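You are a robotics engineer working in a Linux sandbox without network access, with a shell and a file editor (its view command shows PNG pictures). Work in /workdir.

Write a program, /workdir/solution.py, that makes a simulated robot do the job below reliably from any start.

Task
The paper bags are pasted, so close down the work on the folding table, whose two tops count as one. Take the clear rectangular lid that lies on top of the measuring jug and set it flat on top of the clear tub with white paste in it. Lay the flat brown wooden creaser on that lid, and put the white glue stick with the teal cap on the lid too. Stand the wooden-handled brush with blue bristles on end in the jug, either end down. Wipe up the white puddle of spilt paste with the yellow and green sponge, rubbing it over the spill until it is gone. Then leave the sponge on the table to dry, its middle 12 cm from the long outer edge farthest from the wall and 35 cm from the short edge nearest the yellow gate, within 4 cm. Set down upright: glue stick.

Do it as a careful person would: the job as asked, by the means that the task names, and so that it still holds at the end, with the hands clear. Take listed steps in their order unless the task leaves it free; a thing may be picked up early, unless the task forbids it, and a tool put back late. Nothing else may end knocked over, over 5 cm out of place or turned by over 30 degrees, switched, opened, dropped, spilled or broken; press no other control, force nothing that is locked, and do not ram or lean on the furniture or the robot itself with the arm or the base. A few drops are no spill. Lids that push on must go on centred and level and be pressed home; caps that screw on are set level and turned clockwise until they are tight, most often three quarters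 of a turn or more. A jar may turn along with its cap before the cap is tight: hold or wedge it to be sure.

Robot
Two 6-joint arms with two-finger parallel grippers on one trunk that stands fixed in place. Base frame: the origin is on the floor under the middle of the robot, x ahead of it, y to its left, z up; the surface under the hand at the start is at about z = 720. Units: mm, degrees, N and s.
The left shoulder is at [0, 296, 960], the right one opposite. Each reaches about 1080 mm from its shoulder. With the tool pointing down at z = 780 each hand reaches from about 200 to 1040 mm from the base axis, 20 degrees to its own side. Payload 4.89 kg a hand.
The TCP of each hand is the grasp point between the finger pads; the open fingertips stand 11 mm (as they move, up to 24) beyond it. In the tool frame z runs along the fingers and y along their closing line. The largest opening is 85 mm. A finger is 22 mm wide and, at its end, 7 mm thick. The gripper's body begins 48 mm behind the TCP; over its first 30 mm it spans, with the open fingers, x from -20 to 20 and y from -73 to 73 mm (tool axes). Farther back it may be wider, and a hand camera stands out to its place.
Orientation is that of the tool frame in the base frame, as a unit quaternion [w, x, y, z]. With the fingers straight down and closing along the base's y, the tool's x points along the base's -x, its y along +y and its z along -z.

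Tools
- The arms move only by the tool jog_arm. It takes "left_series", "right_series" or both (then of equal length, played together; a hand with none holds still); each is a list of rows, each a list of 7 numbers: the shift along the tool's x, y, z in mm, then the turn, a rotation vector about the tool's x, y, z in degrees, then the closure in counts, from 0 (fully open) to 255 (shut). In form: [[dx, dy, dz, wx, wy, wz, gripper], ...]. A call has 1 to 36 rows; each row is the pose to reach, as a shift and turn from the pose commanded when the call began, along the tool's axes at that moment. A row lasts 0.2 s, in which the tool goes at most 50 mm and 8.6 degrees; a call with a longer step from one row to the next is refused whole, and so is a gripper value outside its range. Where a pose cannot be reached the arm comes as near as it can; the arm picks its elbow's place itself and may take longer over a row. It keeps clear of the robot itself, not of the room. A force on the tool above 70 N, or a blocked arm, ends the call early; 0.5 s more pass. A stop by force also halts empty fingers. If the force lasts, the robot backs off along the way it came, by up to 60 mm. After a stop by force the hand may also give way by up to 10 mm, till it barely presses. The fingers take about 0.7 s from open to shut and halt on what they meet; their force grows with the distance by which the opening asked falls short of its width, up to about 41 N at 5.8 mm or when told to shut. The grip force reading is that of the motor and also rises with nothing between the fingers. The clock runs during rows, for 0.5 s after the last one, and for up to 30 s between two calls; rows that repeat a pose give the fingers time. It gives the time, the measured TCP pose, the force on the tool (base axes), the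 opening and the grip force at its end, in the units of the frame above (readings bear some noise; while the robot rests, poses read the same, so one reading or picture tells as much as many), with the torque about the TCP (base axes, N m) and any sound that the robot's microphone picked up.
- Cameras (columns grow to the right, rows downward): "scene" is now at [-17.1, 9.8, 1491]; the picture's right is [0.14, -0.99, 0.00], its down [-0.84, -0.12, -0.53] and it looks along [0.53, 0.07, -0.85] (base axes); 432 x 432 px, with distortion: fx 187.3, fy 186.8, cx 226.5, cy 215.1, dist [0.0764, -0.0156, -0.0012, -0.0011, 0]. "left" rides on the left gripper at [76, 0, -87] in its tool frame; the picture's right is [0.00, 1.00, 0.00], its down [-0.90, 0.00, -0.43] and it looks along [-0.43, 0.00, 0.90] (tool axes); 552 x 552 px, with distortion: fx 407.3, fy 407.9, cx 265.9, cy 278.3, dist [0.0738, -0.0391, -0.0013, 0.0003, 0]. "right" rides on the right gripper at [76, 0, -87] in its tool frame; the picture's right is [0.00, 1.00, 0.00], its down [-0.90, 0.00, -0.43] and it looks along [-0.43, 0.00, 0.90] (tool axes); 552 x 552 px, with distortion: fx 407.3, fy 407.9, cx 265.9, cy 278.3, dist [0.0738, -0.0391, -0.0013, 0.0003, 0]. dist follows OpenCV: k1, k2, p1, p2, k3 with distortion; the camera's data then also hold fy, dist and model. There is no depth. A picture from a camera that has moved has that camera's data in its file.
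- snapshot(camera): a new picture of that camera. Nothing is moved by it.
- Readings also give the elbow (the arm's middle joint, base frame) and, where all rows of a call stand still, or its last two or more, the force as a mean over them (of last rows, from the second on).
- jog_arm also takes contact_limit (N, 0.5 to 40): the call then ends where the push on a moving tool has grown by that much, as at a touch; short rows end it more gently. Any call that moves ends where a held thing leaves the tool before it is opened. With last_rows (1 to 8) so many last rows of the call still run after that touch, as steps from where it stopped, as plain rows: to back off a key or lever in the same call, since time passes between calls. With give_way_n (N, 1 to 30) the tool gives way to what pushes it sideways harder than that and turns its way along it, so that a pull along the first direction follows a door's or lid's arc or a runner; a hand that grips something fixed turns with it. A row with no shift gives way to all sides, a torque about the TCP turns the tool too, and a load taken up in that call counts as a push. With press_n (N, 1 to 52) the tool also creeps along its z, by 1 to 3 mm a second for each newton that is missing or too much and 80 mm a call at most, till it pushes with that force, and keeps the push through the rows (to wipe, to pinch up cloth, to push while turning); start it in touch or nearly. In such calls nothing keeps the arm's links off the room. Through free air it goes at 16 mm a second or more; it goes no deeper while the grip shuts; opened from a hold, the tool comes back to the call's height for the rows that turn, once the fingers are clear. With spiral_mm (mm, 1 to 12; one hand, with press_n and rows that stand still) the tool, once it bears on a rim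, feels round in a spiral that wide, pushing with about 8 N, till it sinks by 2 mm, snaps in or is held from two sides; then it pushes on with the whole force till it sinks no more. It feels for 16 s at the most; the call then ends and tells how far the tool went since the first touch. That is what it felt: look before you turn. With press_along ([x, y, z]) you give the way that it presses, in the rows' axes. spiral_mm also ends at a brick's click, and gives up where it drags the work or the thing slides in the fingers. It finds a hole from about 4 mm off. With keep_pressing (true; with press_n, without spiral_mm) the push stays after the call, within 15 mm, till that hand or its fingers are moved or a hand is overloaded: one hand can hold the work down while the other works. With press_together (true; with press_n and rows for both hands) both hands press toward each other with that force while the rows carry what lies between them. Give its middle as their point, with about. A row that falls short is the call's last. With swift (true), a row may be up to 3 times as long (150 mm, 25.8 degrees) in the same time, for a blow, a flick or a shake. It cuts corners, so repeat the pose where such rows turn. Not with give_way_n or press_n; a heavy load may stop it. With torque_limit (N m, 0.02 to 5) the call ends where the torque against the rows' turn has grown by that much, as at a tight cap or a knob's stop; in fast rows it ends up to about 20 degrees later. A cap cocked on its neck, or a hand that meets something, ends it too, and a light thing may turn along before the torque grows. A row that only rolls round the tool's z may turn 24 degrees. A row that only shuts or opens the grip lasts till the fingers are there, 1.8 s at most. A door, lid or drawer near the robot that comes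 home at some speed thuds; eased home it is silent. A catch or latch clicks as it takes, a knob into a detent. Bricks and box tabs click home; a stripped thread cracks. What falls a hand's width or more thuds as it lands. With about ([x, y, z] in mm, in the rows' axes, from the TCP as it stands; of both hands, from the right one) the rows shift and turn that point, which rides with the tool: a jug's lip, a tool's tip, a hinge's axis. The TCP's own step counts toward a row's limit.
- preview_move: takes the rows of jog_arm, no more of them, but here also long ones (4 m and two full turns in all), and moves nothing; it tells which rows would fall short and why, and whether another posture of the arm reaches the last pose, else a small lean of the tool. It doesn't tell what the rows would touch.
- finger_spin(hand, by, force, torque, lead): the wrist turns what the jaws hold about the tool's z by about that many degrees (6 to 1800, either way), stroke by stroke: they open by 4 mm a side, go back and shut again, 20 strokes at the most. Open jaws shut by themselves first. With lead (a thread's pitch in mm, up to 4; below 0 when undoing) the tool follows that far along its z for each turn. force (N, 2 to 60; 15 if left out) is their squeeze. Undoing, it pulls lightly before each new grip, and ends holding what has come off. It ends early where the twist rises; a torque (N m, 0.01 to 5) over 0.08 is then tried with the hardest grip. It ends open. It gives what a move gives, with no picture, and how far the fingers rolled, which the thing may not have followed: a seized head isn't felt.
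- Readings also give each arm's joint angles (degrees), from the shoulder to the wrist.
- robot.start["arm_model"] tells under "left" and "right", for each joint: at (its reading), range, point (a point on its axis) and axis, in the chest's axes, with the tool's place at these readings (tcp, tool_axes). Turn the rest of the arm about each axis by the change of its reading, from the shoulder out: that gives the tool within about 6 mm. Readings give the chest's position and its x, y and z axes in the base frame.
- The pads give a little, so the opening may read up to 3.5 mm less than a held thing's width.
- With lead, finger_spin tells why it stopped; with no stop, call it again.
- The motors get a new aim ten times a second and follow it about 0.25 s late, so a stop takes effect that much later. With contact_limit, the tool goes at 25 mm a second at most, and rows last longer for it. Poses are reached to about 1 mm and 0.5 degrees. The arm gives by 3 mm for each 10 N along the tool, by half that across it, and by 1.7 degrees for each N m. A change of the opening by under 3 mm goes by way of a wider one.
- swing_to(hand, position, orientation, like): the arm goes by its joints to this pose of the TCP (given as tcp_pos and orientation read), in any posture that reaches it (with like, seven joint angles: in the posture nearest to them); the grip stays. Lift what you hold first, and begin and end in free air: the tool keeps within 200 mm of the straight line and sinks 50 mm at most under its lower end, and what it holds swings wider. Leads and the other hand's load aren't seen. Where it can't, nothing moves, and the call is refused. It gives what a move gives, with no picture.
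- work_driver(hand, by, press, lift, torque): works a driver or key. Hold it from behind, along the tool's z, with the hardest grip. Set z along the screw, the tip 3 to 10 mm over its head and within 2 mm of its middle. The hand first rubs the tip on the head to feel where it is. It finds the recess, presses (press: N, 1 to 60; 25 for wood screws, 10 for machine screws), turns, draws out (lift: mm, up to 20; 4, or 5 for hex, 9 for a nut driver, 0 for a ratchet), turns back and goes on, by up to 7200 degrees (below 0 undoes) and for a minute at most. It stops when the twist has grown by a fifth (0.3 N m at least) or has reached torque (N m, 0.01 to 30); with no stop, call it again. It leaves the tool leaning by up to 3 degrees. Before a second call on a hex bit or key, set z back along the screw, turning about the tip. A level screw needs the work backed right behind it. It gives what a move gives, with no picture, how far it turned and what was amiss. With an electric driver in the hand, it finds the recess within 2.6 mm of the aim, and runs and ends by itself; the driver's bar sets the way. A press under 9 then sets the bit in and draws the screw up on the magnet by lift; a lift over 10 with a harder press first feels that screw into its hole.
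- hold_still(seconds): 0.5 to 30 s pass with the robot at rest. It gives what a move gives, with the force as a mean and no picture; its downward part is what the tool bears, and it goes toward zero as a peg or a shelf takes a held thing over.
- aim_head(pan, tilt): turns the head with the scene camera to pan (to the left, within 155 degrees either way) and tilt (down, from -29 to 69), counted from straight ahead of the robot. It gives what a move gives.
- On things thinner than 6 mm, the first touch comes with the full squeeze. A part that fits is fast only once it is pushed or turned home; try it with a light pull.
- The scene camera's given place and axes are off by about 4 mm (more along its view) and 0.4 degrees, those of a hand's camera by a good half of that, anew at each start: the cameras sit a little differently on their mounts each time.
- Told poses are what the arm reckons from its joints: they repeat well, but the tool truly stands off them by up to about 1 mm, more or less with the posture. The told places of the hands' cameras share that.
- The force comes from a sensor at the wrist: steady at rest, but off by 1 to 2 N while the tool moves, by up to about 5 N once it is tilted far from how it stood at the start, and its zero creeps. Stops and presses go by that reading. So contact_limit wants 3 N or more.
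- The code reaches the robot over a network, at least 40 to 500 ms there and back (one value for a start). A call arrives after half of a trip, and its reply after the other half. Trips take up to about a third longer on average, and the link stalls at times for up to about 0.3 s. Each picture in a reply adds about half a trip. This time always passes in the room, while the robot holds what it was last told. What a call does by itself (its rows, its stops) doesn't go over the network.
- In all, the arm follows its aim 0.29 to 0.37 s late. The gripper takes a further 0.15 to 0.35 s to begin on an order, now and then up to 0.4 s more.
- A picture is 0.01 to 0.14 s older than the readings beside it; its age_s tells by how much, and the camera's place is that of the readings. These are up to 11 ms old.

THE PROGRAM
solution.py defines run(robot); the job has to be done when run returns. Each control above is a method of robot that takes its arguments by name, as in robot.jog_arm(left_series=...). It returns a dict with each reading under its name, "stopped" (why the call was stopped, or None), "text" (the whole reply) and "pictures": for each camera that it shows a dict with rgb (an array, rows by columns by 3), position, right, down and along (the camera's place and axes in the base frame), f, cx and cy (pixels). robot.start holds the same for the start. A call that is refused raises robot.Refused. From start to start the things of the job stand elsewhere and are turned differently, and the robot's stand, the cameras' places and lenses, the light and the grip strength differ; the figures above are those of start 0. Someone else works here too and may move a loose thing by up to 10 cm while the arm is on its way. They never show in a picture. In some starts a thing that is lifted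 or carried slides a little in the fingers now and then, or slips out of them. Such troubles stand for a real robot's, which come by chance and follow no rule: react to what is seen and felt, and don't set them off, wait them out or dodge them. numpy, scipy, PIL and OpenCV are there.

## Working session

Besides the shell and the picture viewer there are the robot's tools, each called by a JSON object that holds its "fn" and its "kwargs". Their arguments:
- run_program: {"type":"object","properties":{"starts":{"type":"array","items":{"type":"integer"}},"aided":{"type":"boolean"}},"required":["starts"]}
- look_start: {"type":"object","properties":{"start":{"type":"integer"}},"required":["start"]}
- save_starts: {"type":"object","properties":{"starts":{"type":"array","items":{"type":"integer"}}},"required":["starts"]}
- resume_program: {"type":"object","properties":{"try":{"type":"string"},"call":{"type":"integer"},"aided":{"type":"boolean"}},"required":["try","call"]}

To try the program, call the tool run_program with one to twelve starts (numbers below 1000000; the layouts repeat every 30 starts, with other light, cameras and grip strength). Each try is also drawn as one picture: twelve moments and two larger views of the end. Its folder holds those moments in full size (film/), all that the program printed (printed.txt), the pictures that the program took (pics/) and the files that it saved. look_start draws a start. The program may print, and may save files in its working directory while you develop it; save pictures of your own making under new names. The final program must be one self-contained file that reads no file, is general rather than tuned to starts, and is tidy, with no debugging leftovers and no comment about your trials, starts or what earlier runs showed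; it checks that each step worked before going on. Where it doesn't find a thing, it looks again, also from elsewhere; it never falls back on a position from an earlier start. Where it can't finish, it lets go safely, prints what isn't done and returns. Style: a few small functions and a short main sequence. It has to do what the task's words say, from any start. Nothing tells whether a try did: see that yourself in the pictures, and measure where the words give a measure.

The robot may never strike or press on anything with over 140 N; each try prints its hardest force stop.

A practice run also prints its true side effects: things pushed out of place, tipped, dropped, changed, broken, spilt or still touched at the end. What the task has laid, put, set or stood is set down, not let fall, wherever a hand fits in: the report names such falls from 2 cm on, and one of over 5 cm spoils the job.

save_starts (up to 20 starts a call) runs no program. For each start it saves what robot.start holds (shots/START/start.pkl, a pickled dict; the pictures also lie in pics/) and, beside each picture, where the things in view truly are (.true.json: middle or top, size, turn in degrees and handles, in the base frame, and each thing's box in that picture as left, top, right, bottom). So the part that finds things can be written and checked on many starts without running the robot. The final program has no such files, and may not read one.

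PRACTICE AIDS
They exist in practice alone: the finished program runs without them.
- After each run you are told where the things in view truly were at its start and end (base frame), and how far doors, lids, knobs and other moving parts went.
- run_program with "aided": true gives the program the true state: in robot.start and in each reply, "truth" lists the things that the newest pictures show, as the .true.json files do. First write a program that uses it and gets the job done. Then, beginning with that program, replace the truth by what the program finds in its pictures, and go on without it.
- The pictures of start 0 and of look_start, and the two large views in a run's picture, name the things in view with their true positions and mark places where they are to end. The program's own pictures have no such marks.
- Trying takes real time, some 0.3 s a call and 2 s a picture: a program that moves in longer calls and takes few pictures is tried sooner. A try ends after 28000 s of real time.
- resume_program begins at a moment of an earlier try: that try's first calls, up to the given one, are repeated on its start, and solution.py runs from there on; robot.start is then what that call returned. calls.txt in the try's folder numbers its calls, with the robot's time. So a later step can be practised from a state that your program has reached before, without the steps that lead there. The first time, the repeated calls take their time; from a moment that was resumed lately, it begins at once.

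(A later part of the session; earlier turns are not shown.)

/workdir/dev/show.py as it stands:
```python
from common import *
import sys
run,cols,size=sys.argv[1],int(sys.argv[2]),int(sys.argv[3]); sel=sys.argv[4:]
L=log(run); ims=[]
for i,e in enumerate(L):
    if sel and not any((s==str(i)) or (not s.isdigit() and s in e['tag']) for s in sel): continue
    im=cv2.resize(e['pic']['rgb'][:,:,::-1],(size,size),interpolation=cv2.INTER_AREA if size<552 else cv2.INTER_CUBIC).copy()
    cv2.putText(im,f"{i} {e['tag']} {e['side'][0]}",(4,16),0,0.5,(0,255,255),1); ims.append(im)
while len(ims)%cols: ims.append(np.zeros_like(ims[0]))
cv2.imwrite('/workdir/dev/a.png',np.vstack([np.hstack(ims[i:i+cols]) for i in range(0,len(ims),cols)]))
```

View /workdir/dev/a.png

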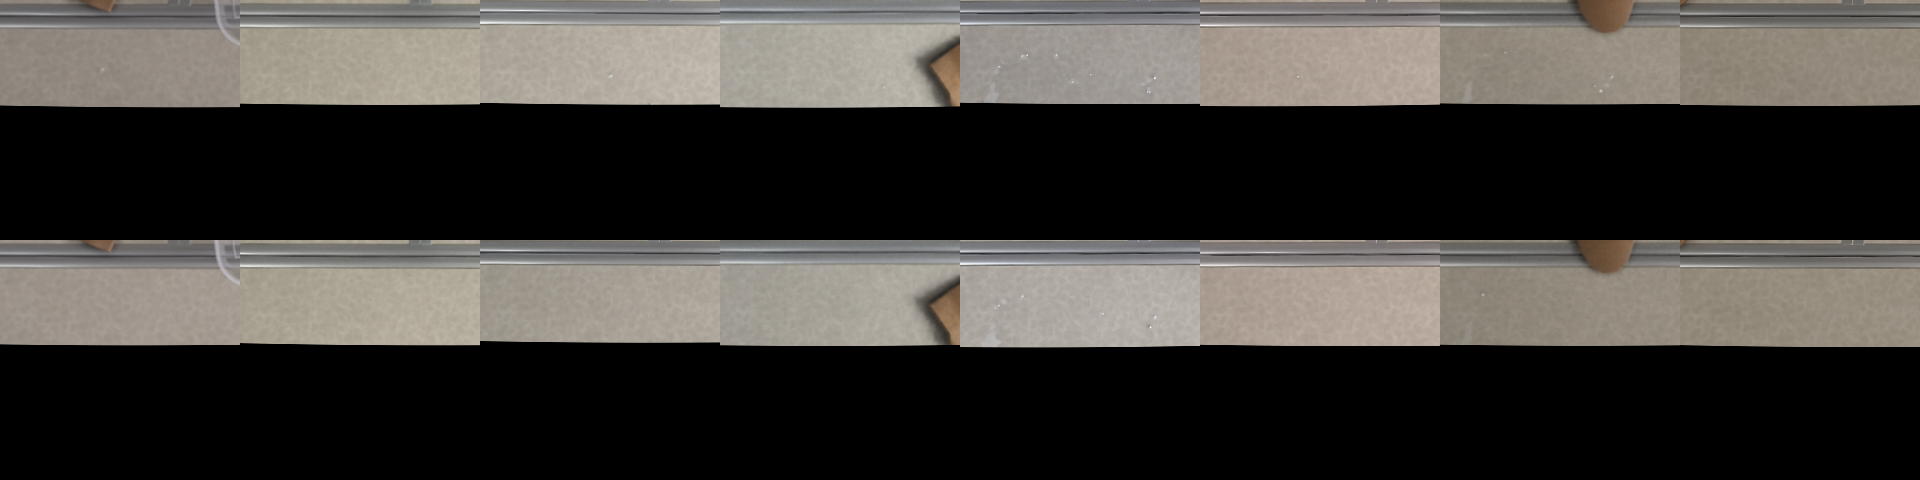

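```bash
cd /workdir; sed -n '/^\[3[0-9]\]/,/^\[17[0-9]\]/p' runs/011_start1/debug.txt | grep -v "spot tub\|spot lid NONE" | cut -c1-150 | head -100; python dev/show.py 011_start1 4 440 6 8 9 10 12 13 21 22
```

```text
[31]     #13 l 15 rows  -> [421.4, 461.0, 1080.0, -0.2, 0.0] F [0.2, 0.0, 0.1] w 85.1 0.0  
[33]     #14 r 9 rows  -> [600.8, -311.0, 1060.9, -2.3, -12.7] F [0.1, -0.3, -0.5] w 85.1 0.1  
[33]   PIC 5 #15 find/close_up/look
[33] spot lid form0 score 1.93 [547.0, -308.5, 865.0, 85.4, 0.0]
[33] plan_grip lid right cost 1009 [482.2, -303.2, 892.6, 85.4, 0.0] gaps [ inf   9.  inf  inf 146.  inf  19.]
[38]     #16 r 15 rows  -> [482.1, -303.1, 942.7, 85.1, -0.3] F [-0.1, 0.0, -0.2] w 26.0 0.1  
[38]   PIC 6 #17 put/pick/approach
[38] still_there lid True [(1.87, 2.8)]
[42]     #18 r 10 rows {'contact_limit': 4} -> [482.3, -303.0, 891.8, 85.5, 0.1] F [-0.1, -0.2, 0.6] w 26.0 0.1 stopped in row 9 (right hand): the for
[42] feel_down -0.3
[44]     #19 r 2 rows  -> [482.3, -303.1, 891.8, 85.5, 0.3] F [0.1, 0.0, -0.1] w 26.0 0.0  
[45]     #20 r 2 rows  -> [482.4, -303.1, 892.2, 85.5, 0.3] F [0.0, 0.3, -0.1] w 2.3 29.4  
[51]     #21 r 25 rows  -> [674.2, 155.7, 843.6, 83.5, -0.2] F [-0.2, 0.3, -0.1] w 0.0 27.2 stopped in row 25 (right hand): the held thing left the to
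[51] PRINT Trying again: the lid slipped out of the fingers
[53]     #22 r 2 rows  -> [674.2, 155.7, 843.6, 83.5, -0.2] F [0.2, 0.4, -0.1] w 26.0 0.0  
[54]     #23 r 4 rows  -> [674.2, 155.7, 893.5, 83.5, -0.2] F [0.6, 0.2, -0.5] w 26.0 0.1  
[59]     #24 r 19 rows  -> [419.9, -459.3, 1081.4, -0.2, -0.2] F [0.0, 0.0, -0.4] w 85.1 0.2  
[62]     #25 l 15 rows  -> [792.7, 138.4, 977.7, -11.4, -13.0] F [-0.3, 0.1, -0.7] w 85.1 0.1  
[62]   PIC 7 #26 find/close_up/look
[62] spot lid form0 score 1.80 [749.0, 154.3, 773.0, 83.2, 0.0]
[64]     #27 l 4 rows  -> [801.8, 144.2, 978.3, -10.4, -13.0] F [0.1, 0.5, -0.1] w 85.1 0.2  
[64]   PIC 8 #28 find/close_up/look
[64] spot lid form0 score 1.71 [749.0, 154.3, 773.0, 83.2, 0.0]
[64] plan_grip lid left cost 1111 [684.5, 162.0, 800.6, -96.8, 0.0] gaps [  4.  inf 137.  inf 147.  80.  99.]
[70]     #29 l 17 rows  -> [685.3, 161.7, 849.9, -96.9, -0.1] F [0.1, -0.1, 0.0] w 26.0 0.0  
[70]   PIC 9 #30 put/pick/approach
[70] still_there lid True [(1.48, 3.3), (0.86, 4.4)]
[74]     #31 l 10 rows {'contact_limit': 4} -> [685.0, 162.2, 798.0, -96.8, 0.1] F [-0.7, 0.4, 3.3] w 26.0 0.0  
[74] feel_down None
[75]     #32 l 2 rows  -> [685.0, 162.3, 797.9, -96.8, 0.1] F [0.1, 0.7, 3.1] w 26.0 0.1  
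[77]     #33 l 4 rows  -> [684.3, 162.4, 846.7, -96.8, 0.2] F [0.3, 0.0, 0.0] w 26.0 0.2  
[77] PRINT Trying again: the fingers missed the lid
[81]     #34 l 17 rows  -> [793.2, 136.8, 977.1, -11.1, -13.6] F [-0.6, 0.1, -0.5] w 85.1 0.1  
[81]   PIC 10 #35 find/close_up/look
[81] spot lid form0 score 1.77 [749.3, 154.5, 773.0, 83.2, 0.0]
[83]     #36 l 4 rows  -> [803.1, 144.7, 978.6, -10.7, -12.8] F [0.2, 0.0, -0.3] w 85.1 0.0  
[83]   PIC 11 #37 find/close_up/look
[83] spot lid form0 score 1.72 [749.2, 154.6, 773.0, 83.3, 0.0]
[83] plan_grip lid left cost 1116 [684.7, 162.2, 800.6, 83.3, 0.0] gaps [  4.  inf 150.  inf 135.  80.  99.]
[88]     #38 l 18 rows  -> [685.1, 162.1, 850.0, 83.4, 0.1] F [0.0, 0.0, 0.2] w 26.0 0.0  
[88]   PIC 12 #39 put/pick/approach
[88] still_there lid True [(1.2, 5.4), (0.69, 8.4)]
[93]     #40 l 10 rows {'contact_limit': 4} -> [685.1, 162.0, 797.7, 83.4, 0.1] F [-0.5, 0.8, 3.5] w 26.0 0.0  
[93] feel_down None
[94]     #41 l 2 rows  -> [685.2, 162.0, 797.6, 83.4, 0.1] F [-0.6, 0.9, 2.7] w 26.0 0.1  
[95]     #42 l 4 rows  -> [684.7, 161.9, 845.7, 83.4, -0.0] F [0.0, 0.2, -0.3] w 26.0 0.0  
[95] PRINT Trying again: the fingers missed the lid
[100]     #43 l 18 rows  -> [792.5, 136.8, 978.3, -11.2, -13.2] F [-0.8, 0.2, -0.6] w 85.1 0.1  
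[100]   PIC 13 #44 find/close_up/look
[100] spot lid form0 score 1.34 [752.1, 157.8, 773.0, 83.0, 0.0]
[102]     #45 l 4 rows  -> [805.6, 148.4, 977.7, -10.6, -13.1] F [-0.6, 0.3, -0.3] w 85.1 0.0  
[102]   PIC 14 #46 find/close_up/look
[102] spot lid form0 score 1.70 [749.2, 154.7, 773.0, 83.2, 0.0]
[102] plan_grip lid left cost 1261 [684.7, 162.4, 800.6, -96.8, 0.0] gaps [  4.  inf 137.  inf 148.  80.  99.]
[107]     #47 l 17 rows  -> [685.1, 162.4, 850.6, -96.5, -0.2] F [-0.3, -0.1, 0.2] w 25.5 0.0  
[107]   PIC 15 #48 put/pick/approach
[107] still_there lid True [(1.56, 3.6), (0.88, 3.1)]
[112]     #49 l 10 rows {'contact_limit': 4} -> [685.9, 161.5, 797.0, -97.0, 0.1] F [-0.7, 0.4, 3.2] w 25.5 0.2  
[112] feel_down None
[113]     #50 l 2 rows  -> [685.9, 161.6, 796.9, -97.0, 0.1] F [-0.6, 0.8, 2.9] w 25.5 0.0  
[114]     #51 l 3 rows  -> [684.9, 161.4, 845.5, -97.0, 0.4] F [-0.2, 0.3, -0.1] w 25.5 0.0  
[114] PRINT Trying again: the fingers missed the lid
[118]     #52 l 17 rows  -> [792.8, 137.3, 978.3, -11.3, -12.9] F [-0.3, 0.1, -0.7] w 85.1 0.0  
[118]   PIC 16 #53 find/close_up/look
[118] spot lid form0 score 1.39 [749.3, 158.6, 773.0, 82.8, 0.0]
[120]     #54 l 4 rows  -> [803.0, 148.5, 977.6, -10.3, -13.4] F [-0.6, -0.1, -0.4] w 85.1 0.0  
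[120]   PIC 17 #55 find/close_up/look
[120] spot lid form0 score 1.73 [749.4, 154.9, 773.0, 83.2, 0.0]
[120] plan_grip lid left cost 1266 [684.9, 162.5, 800.6, 83.2, 0.0] gaps [  4.  inf 150.  inf 135.  80.  98.]
[126]     #56 l 18 rows  -> [685.7, 162.5, 851.0, 83.2, -0.1] F [-0.3, 0.2, 0.3] w 25.5 0.1  
[126]   PIC 18 #57 put/pick/approach
[126] still_there lid True [(1.15, 1.9), (0.96, 6.8)]
[130]     #58 l 10 rows {'contact_limit': 4} -> [685.0, 163.6, 796.6, 83.4, 0.3] F [-0.7, 1.2, 2.6] w 25.5 0.0  
[130] feel_down None
[131]     #59 l 2 rows  -> [685.0, 163.7, 796.5, 83.4, 0.3] F [-0.6, 0.9, 2.9] w 25.5 0.2  
[132]     #60 l 3 rows  -> [684.6, 163.5, 846.0, 83.2, 0.2] F [-0.4, 0.0, -0.5] w 25.5 0.1  
[132] PRINT Trying again: the fingers missed the lid
[137]     #61 l 18 rows  -> [791.5, 136.7, 977.9, -11.3, -13.0] F [-0.6, 0.4, -0.1] w 84.9 0.0  
[137]   PIC 19 #62 find/close_up/look
[137] spot lid form0 score 1.42 [749.6, 158.6, 773.0, 83.0, 0.0]
[139]     #63 l 4 rows  -> [804.0, 149.2, 978.4, -10.3, -12.7] F [-0.5, 0.1, -0.6] w 84.9 0.1  
[139]   PIC 20 #64 find/close_up/look
[139] spot lid form0 score 1.72 [749.7, 154.8, 773.0, 83.2, 0.0]
[139] plan_grip lid left cost 1332 [814.3, 147.1, 800.6, 83.2, 0.0] gaps [  4.  inf 150. 213. 148. 183.  -1.]
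[144]     #65 l 18 rows  -> [813.6, 146.9, 850.4, 83.5, 0.2] F [-0.9, 0.2, 0.5] w 26.5 0.1  
[144]   PIC 21 #66 put/pick/approach
[144] still_there lid True [(1.19, 4.3), (1.0, 0.6)]
[148]     #67 l 10 rows {'contact_limit': 4} -> [814.9, 147.1, 800.1, 82.9, -0.2] F [-0.6, -0.1, 1.7] w 26.5 0.3 stopped in row 10 (left hand): the fo
[148] feel_down 0.0
[149]     #68 l 2 rows  -> [814.9, 147.1, 800.2, 83.0, -0.2] F [-0.4, 0.4, 0.9] w 26.5 0.0  
[151]     #69 l 2 rows  -> [815.0, 147.2, 800.6, 82.9, -0.2] F [-0.2, 0.2, 1.4] w 2.3 29.2  
[158]     #70 l 28 rows  -> [686.8, 153.7, 905.0, -81.6, 0.1] F [0.5, 0.0, 0.1] w 2.3 29.1  
[159]     #71 l 6 rows  -> [674.1, 154.9, 845.5, -96.6, 0.1] F [-0.1, 0.0, -0.4] w 2.3 29.4  
[159]   PIC 22 #72 put/lower/approach
[159] still_there tub True [(1.85, 6.0), (0.78, 8.4)]
[163]     #73 l 15 rows {'contact_limit': 4} -> [675.2, 155.2, 801.7, -96.6, -0.1] F [0.3, -0.3, 1.4] w 2.3 29.1 stopped in row 9 (left hand): the for
[163] feel_down 1.1
[165]     #74 l 2 rows  -> [675.1, 155.3, 801.7, -96.6, -0.1] F [-0.3, -0.4, 0.1] w 26.0 0.1  
[166]     #75 l 3 rows  -> [674.8, 155.2, 851.5, -96.6, -0.1] F [-0.3, 0.1, -0.5] w 26.0 0.2  
[170]     #76 l 17 rows  -> [793.5, 136.3, 977.6, -11.7, -13.3] F [-0.6, -0.4, -0.3] w 85.1 0.1  
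```

View /workdir/dev/a.png

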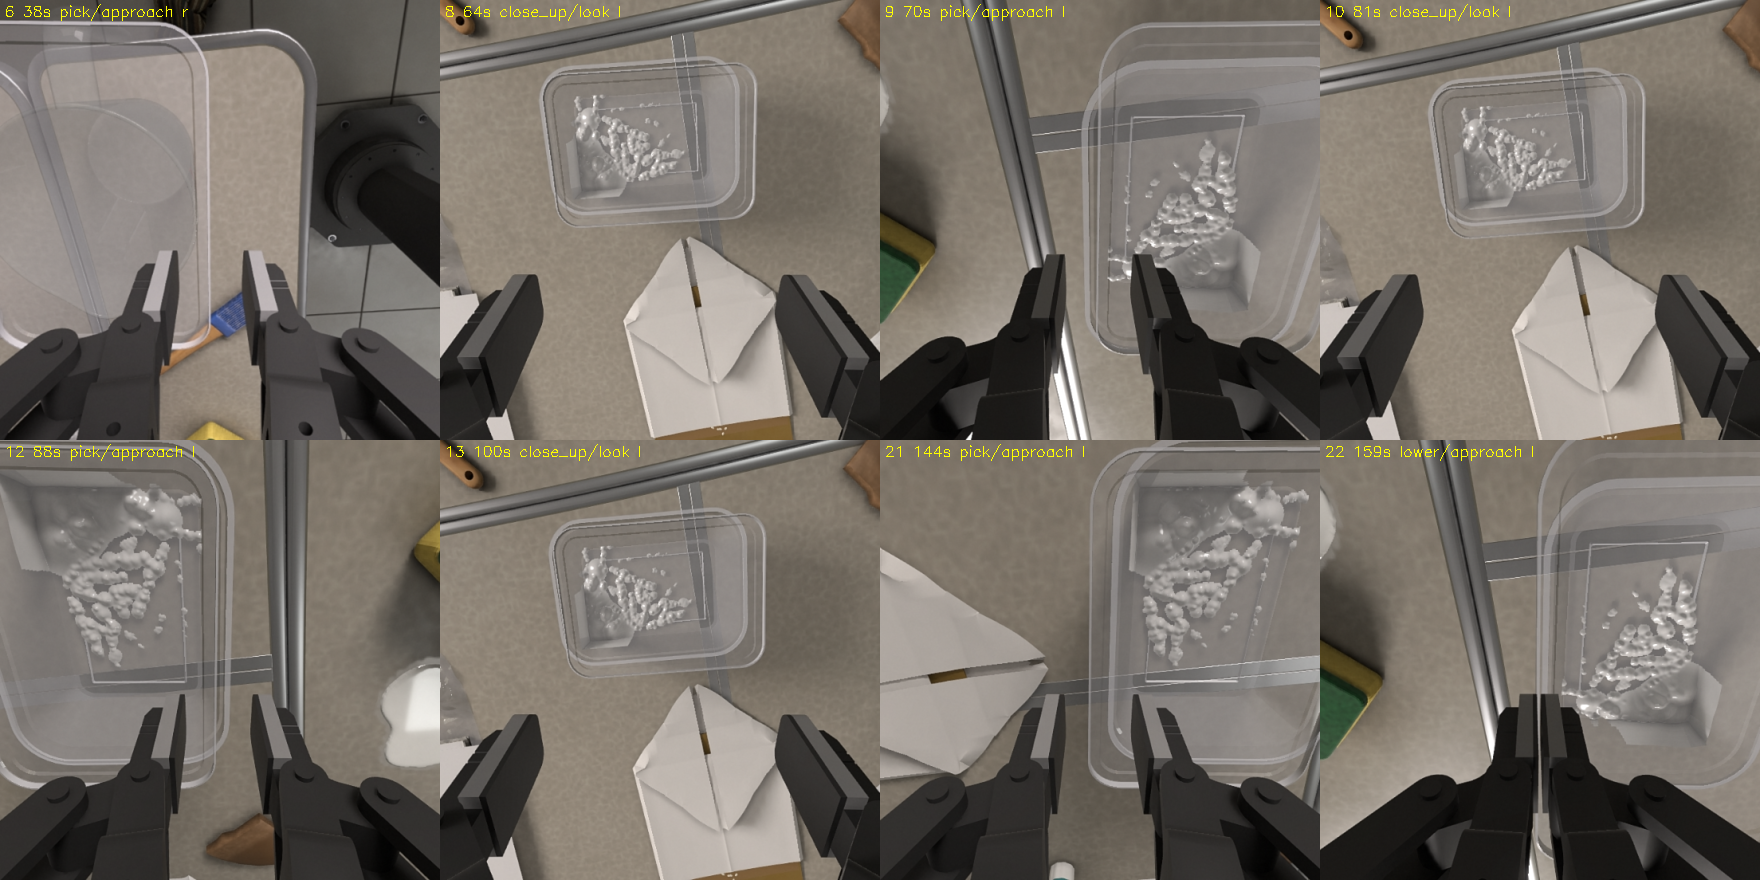

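```bash
cd /workdir && for s in 1 7; do echo == $s; grep -B4 "brush slipped" runs/011_start$s/debug.txt | cut -c1-170; done; grep -h "plan_grip \(creaser\|glue\|brush\)" runs/011_start*/debug.txt | cut -c1-130;  grep -h "still_there .* False" runs/011_start*/debug.txt; python dev/show.py 011_start2 4 440 14 15 17 18 19 20 22 24; cp dev/a.png dev/b.png; python dev/show.py 011_start3 4 440 8 11 12 13 17 18 19 20;  python -c "
import cv2,numpy as np; cv2.imwrite('dev/a.png',np.vstack([cv2.imread('dev/b.png'),cv2.imread('dev/a.png')]))"
```

```text
== 1
[246] feel_down -0.1
[247]     #115 r 2 rows  -> [597.6, -11.4, 746.8, 38.0, -30.1] F [0.3, 0.4, -1.8] w 44.4 0.0  
[248]     #116 r 2 rows  -> [597.6, -11.3, 746.8, 38.0, -30.1] F [0.4, 0.4, -1.0] w 17.7 34.5  
[252]     #117 r 21 rows  -> [627.3, -217.7, 922.7, 11.1, -29.9] F [1.0, -0.5, -1.4] w 0.0 28.2 stopped in row 18 (right hand): the held thing left the tool; the commande
[252] PRINT Trying again: the brush slipped out of the fingers
--
[269] feel_down -0.2
[270]     #129 r 2 rows  -> [642.0, -103.3, 746.9, 24.1, -29.9] F [0.5, 0.2, -1.9] w 44.9 0.0  
[272]     #130 r 2 rows  -> [642.1, -103.3, 746.8, 24.1, -29.9] F [0.9, 0.3, -1.9] w 17.7 34.2  
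[274]     #131 r 18 rows  -> [642.4, -105.0, 916.7, 23.9, -29.4] F [0.6, 0.1, -1.0] w 0.0 28.3 stopped in row 10 (right hand): the held thing left the tool; the commanded
[274] PRINT Trying again: the brush slipped out of the fingers
== 7
[194]   PIC 34 #98 approach/find/look
[194] spot jug NONE
[194] PRINT Trying again: the jug was not found
[199]     #99 r 22 rows  -> [483.1, -61.3, 836.4, 92.0, -26.2] F [-0.1, 0.7, -0.5] w 0.0 17.9 stopped in row 19 (right hand): the held thing left the tool; the commanded 
[199] PRINT Trying again: the brush slipped out of the fingers
--
[269] spot jug NONE
[269] PRINT Trying again: the jug was not found
[274]     #136 r 21 rows  -> [516.0, -53.5, 774.7, 84.1, -45.1] F [0.5, -0.3, -1.3] w 17.5 22.2  
[276]     #137 r 15 rows {'contact_limit': 4} -> [514.0, -54.1, 753.4, 83.6, -45.2] F [0.0, 0.2, 0.6] w 0.0 18.0 stopped in row 3 (right hand): the force on the tool chan
[276] PRINT Trying again: the brush slipped out of the fingers
[75] plan_grip creaser left cost 1320 [620.9, 212.0, 737.7, 66.0, 0.0] gaps [ 25.  23.  inf 112. 140. 142. 130.]
[107] plan_grip glue stick left cost 1163 [852.1, 256.8, 802.7, -30.0, 0.0] gaps [109. 106.  inf 148.  inf  inf  26.]
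[144] plan_grip brush right cost 1587 [628.0, -73.5, 747.0, 32.0, -15.0] gaps [ 12.   8. 118.  22.  30. 109.  95.]
[174] plan_grip creaser left cost 1364 [684.1, 378.6, 737.7, -52.0, 0.0] gaps [ 78.  64.  inf  86.  inf 177.   9.]
[204] plan_grip glue stick left cost 1154 [874.6, 410.0, 802.7, -60.0, 0.0] gaps [96. 91. inf inf inf inf 12.]
[238] plan_grip brush right cost 943 [597.5, -11.3, 747.3, 38.0, -30.0] gaps [ 43.  35. 118.  73.  87.  59.  93.]
[262] plan_grip brush right cost 939 [641.7, -103.1, 747.3, 24.0, -30.0] gaps [ 69.  67.  72.  88.  inf 158.  47.]
[283] plan_grip brush right cost 939 [650.3, -101.1, 747.3, 24.0, -30.0] gaps [ 63.  64.  70.  88.  inf 159.  50.]
[91] plan_grip creaser left cost 1946 [697.7, 157.2, 737.7, 74.0, 0.0] gaps [ 21.  22.  inf  70.  48. 138. 136.]
[118] plan_grip creaser left cost 1893 [705.2, 170.9, 740.4, -12.0, 20.0] gaps [ 10.   8.  inf  70.  27. 136. 146.]
[146] plan_grip glue stick left cost 1200 [838.2, 248.2, 802.7, -0.0, 0.0] gaps [ 87.  88.  inf 122. 119.  inf  49.]
[180] plan_grip brush right cost 1046 [466.5, 47.0, 747.3, 86.0, -30.0] gaps [148. 142.  inf 168. 176.  17.  inf]
[89] plan_grip creaser left cost 1366 [563.0, 344.7, 737.7, 90.0, 0.0] gaps [ inf 115.  inf 109.  inf  inf 108.]
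[133] plan_grip glue stick left cost 1650 [713.7, 144.6, 802.7, 0.0, 0.0] gaps [ 69.  95. 120.  29.  64.  inf 144.]
[168] plan_grip brush right cost 1170 [428.7, -99.1, 747.3, 194.0, -30.0] gaps [ inf  inf  inf 127.  inf  inf 140.]
[102] plan_grip creaser left cost 1340 [627.9, 523.9, 739.4, 38.0, 10.0] gaps [ inf 105.  inf  inf  inf  inf  19.]
[137] plan_grip glue stick left cost 1339 [776.0, 397.2, 804.8, 90.0, 15.0] gaps [113. 144.  inf  inf 107.  inf  19.]
[178] plan_grip brush right cost 981 [431.0, -275.5, 747.3, -98.0, -30.0] gaps [inf inf inf inf inf 97. 60.]
[190] plan_grip brush right cost 978 [433.1, -331.9, 747.3, -98.0, -30.0] gaps [inf inf inf inf inf 89. 63.]
[70] plan_grip creaser left cost 1389 [620.7, 467.8, 737.7, -82.0, 0.0] gaps [ inf  inf  inf  inf  inf 234.   9.]
[103] plan_grip glue stick left cost 1252 [765.3, 126.1, 802.7, -15.0, 0.0] gaps [51. 51. inf 72. inf 28. 40.]
[136] plan_grip brush right cost 1210 [495.2, -373.2, 745.8, -94.0, -45.0] gaps [inf inf 20. inf inf inf  0.]
[84] plan_grip creaser right cost 1458 [611.9, 106.1, 740.4, -54.0, -20.0] gaps [ 82. 175.  55.  21.  70.  inf  inf]
[119] plan_grip glue stick left cost 1265 [772.7, 325.6, 802.7, 15.0, 0.0] gaps [inf inf inf inf inf inf 20.]
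[155] plan_grip brush right cost 998 [460.2, -172.3, 747.3, -132.0, -30.0] gaps [ 90. 111. 108. 117.  88. 159. 122.]
[59] plan_grip creaser left cost 1299 [724.2, 319.6, 737.7, -24.0, 0.0] gaps [ 24.  22.  inf  47.  inf 104.  48.]
[85] plan_grip glue stick left cost 1202 [832.6, 308.0, 802.7, 15.0, 0.0] gaps [ 48.  41.  inf  60.  inf 129.  34.]
[112] plan_grip brush right cost 1010 [473.8, 17.9, 747.3, 108.0, -30.0] gaps [164. 163.  65. 193.  inf  43.  44.]
[158] plan_grip brush right cost 979 [476.4, 14.0, 747.3, 108.0, -30.0] gaps [163. 162.  64. 191.  inf  45.  45.]
[174] plan_grip brush right cost 972 [446.8, -57.9, 747.3, 106.0, -30.0] gaps [inf inf 72. inf inf 92. 43.]
[209] plan_grip brush right cost 1130 [510.2, -52.2, 745.8, 84.0, -45.0] gaps [ 96.  93.  27. 114.  inf  52.   4.]
[248] plan_grip brush right cost 1163 [512.9, -53.5, 745.8, 84.0, -45.0] gaps [ 94.  91.  26. 111.  inf  53.   1.]
[184] still_there brush False [(2.38, 56.7)]
[134] still_there jug False [(0.85, 4.5)]
[163] still_there brush False [(0.77, 47.7)]
[190] still_there jug False [(0.99, 0.9)]
[224] still_there jug False [(1.14, 1.4)]
[263] still_there jug False [(1.31, 1.7)]
```

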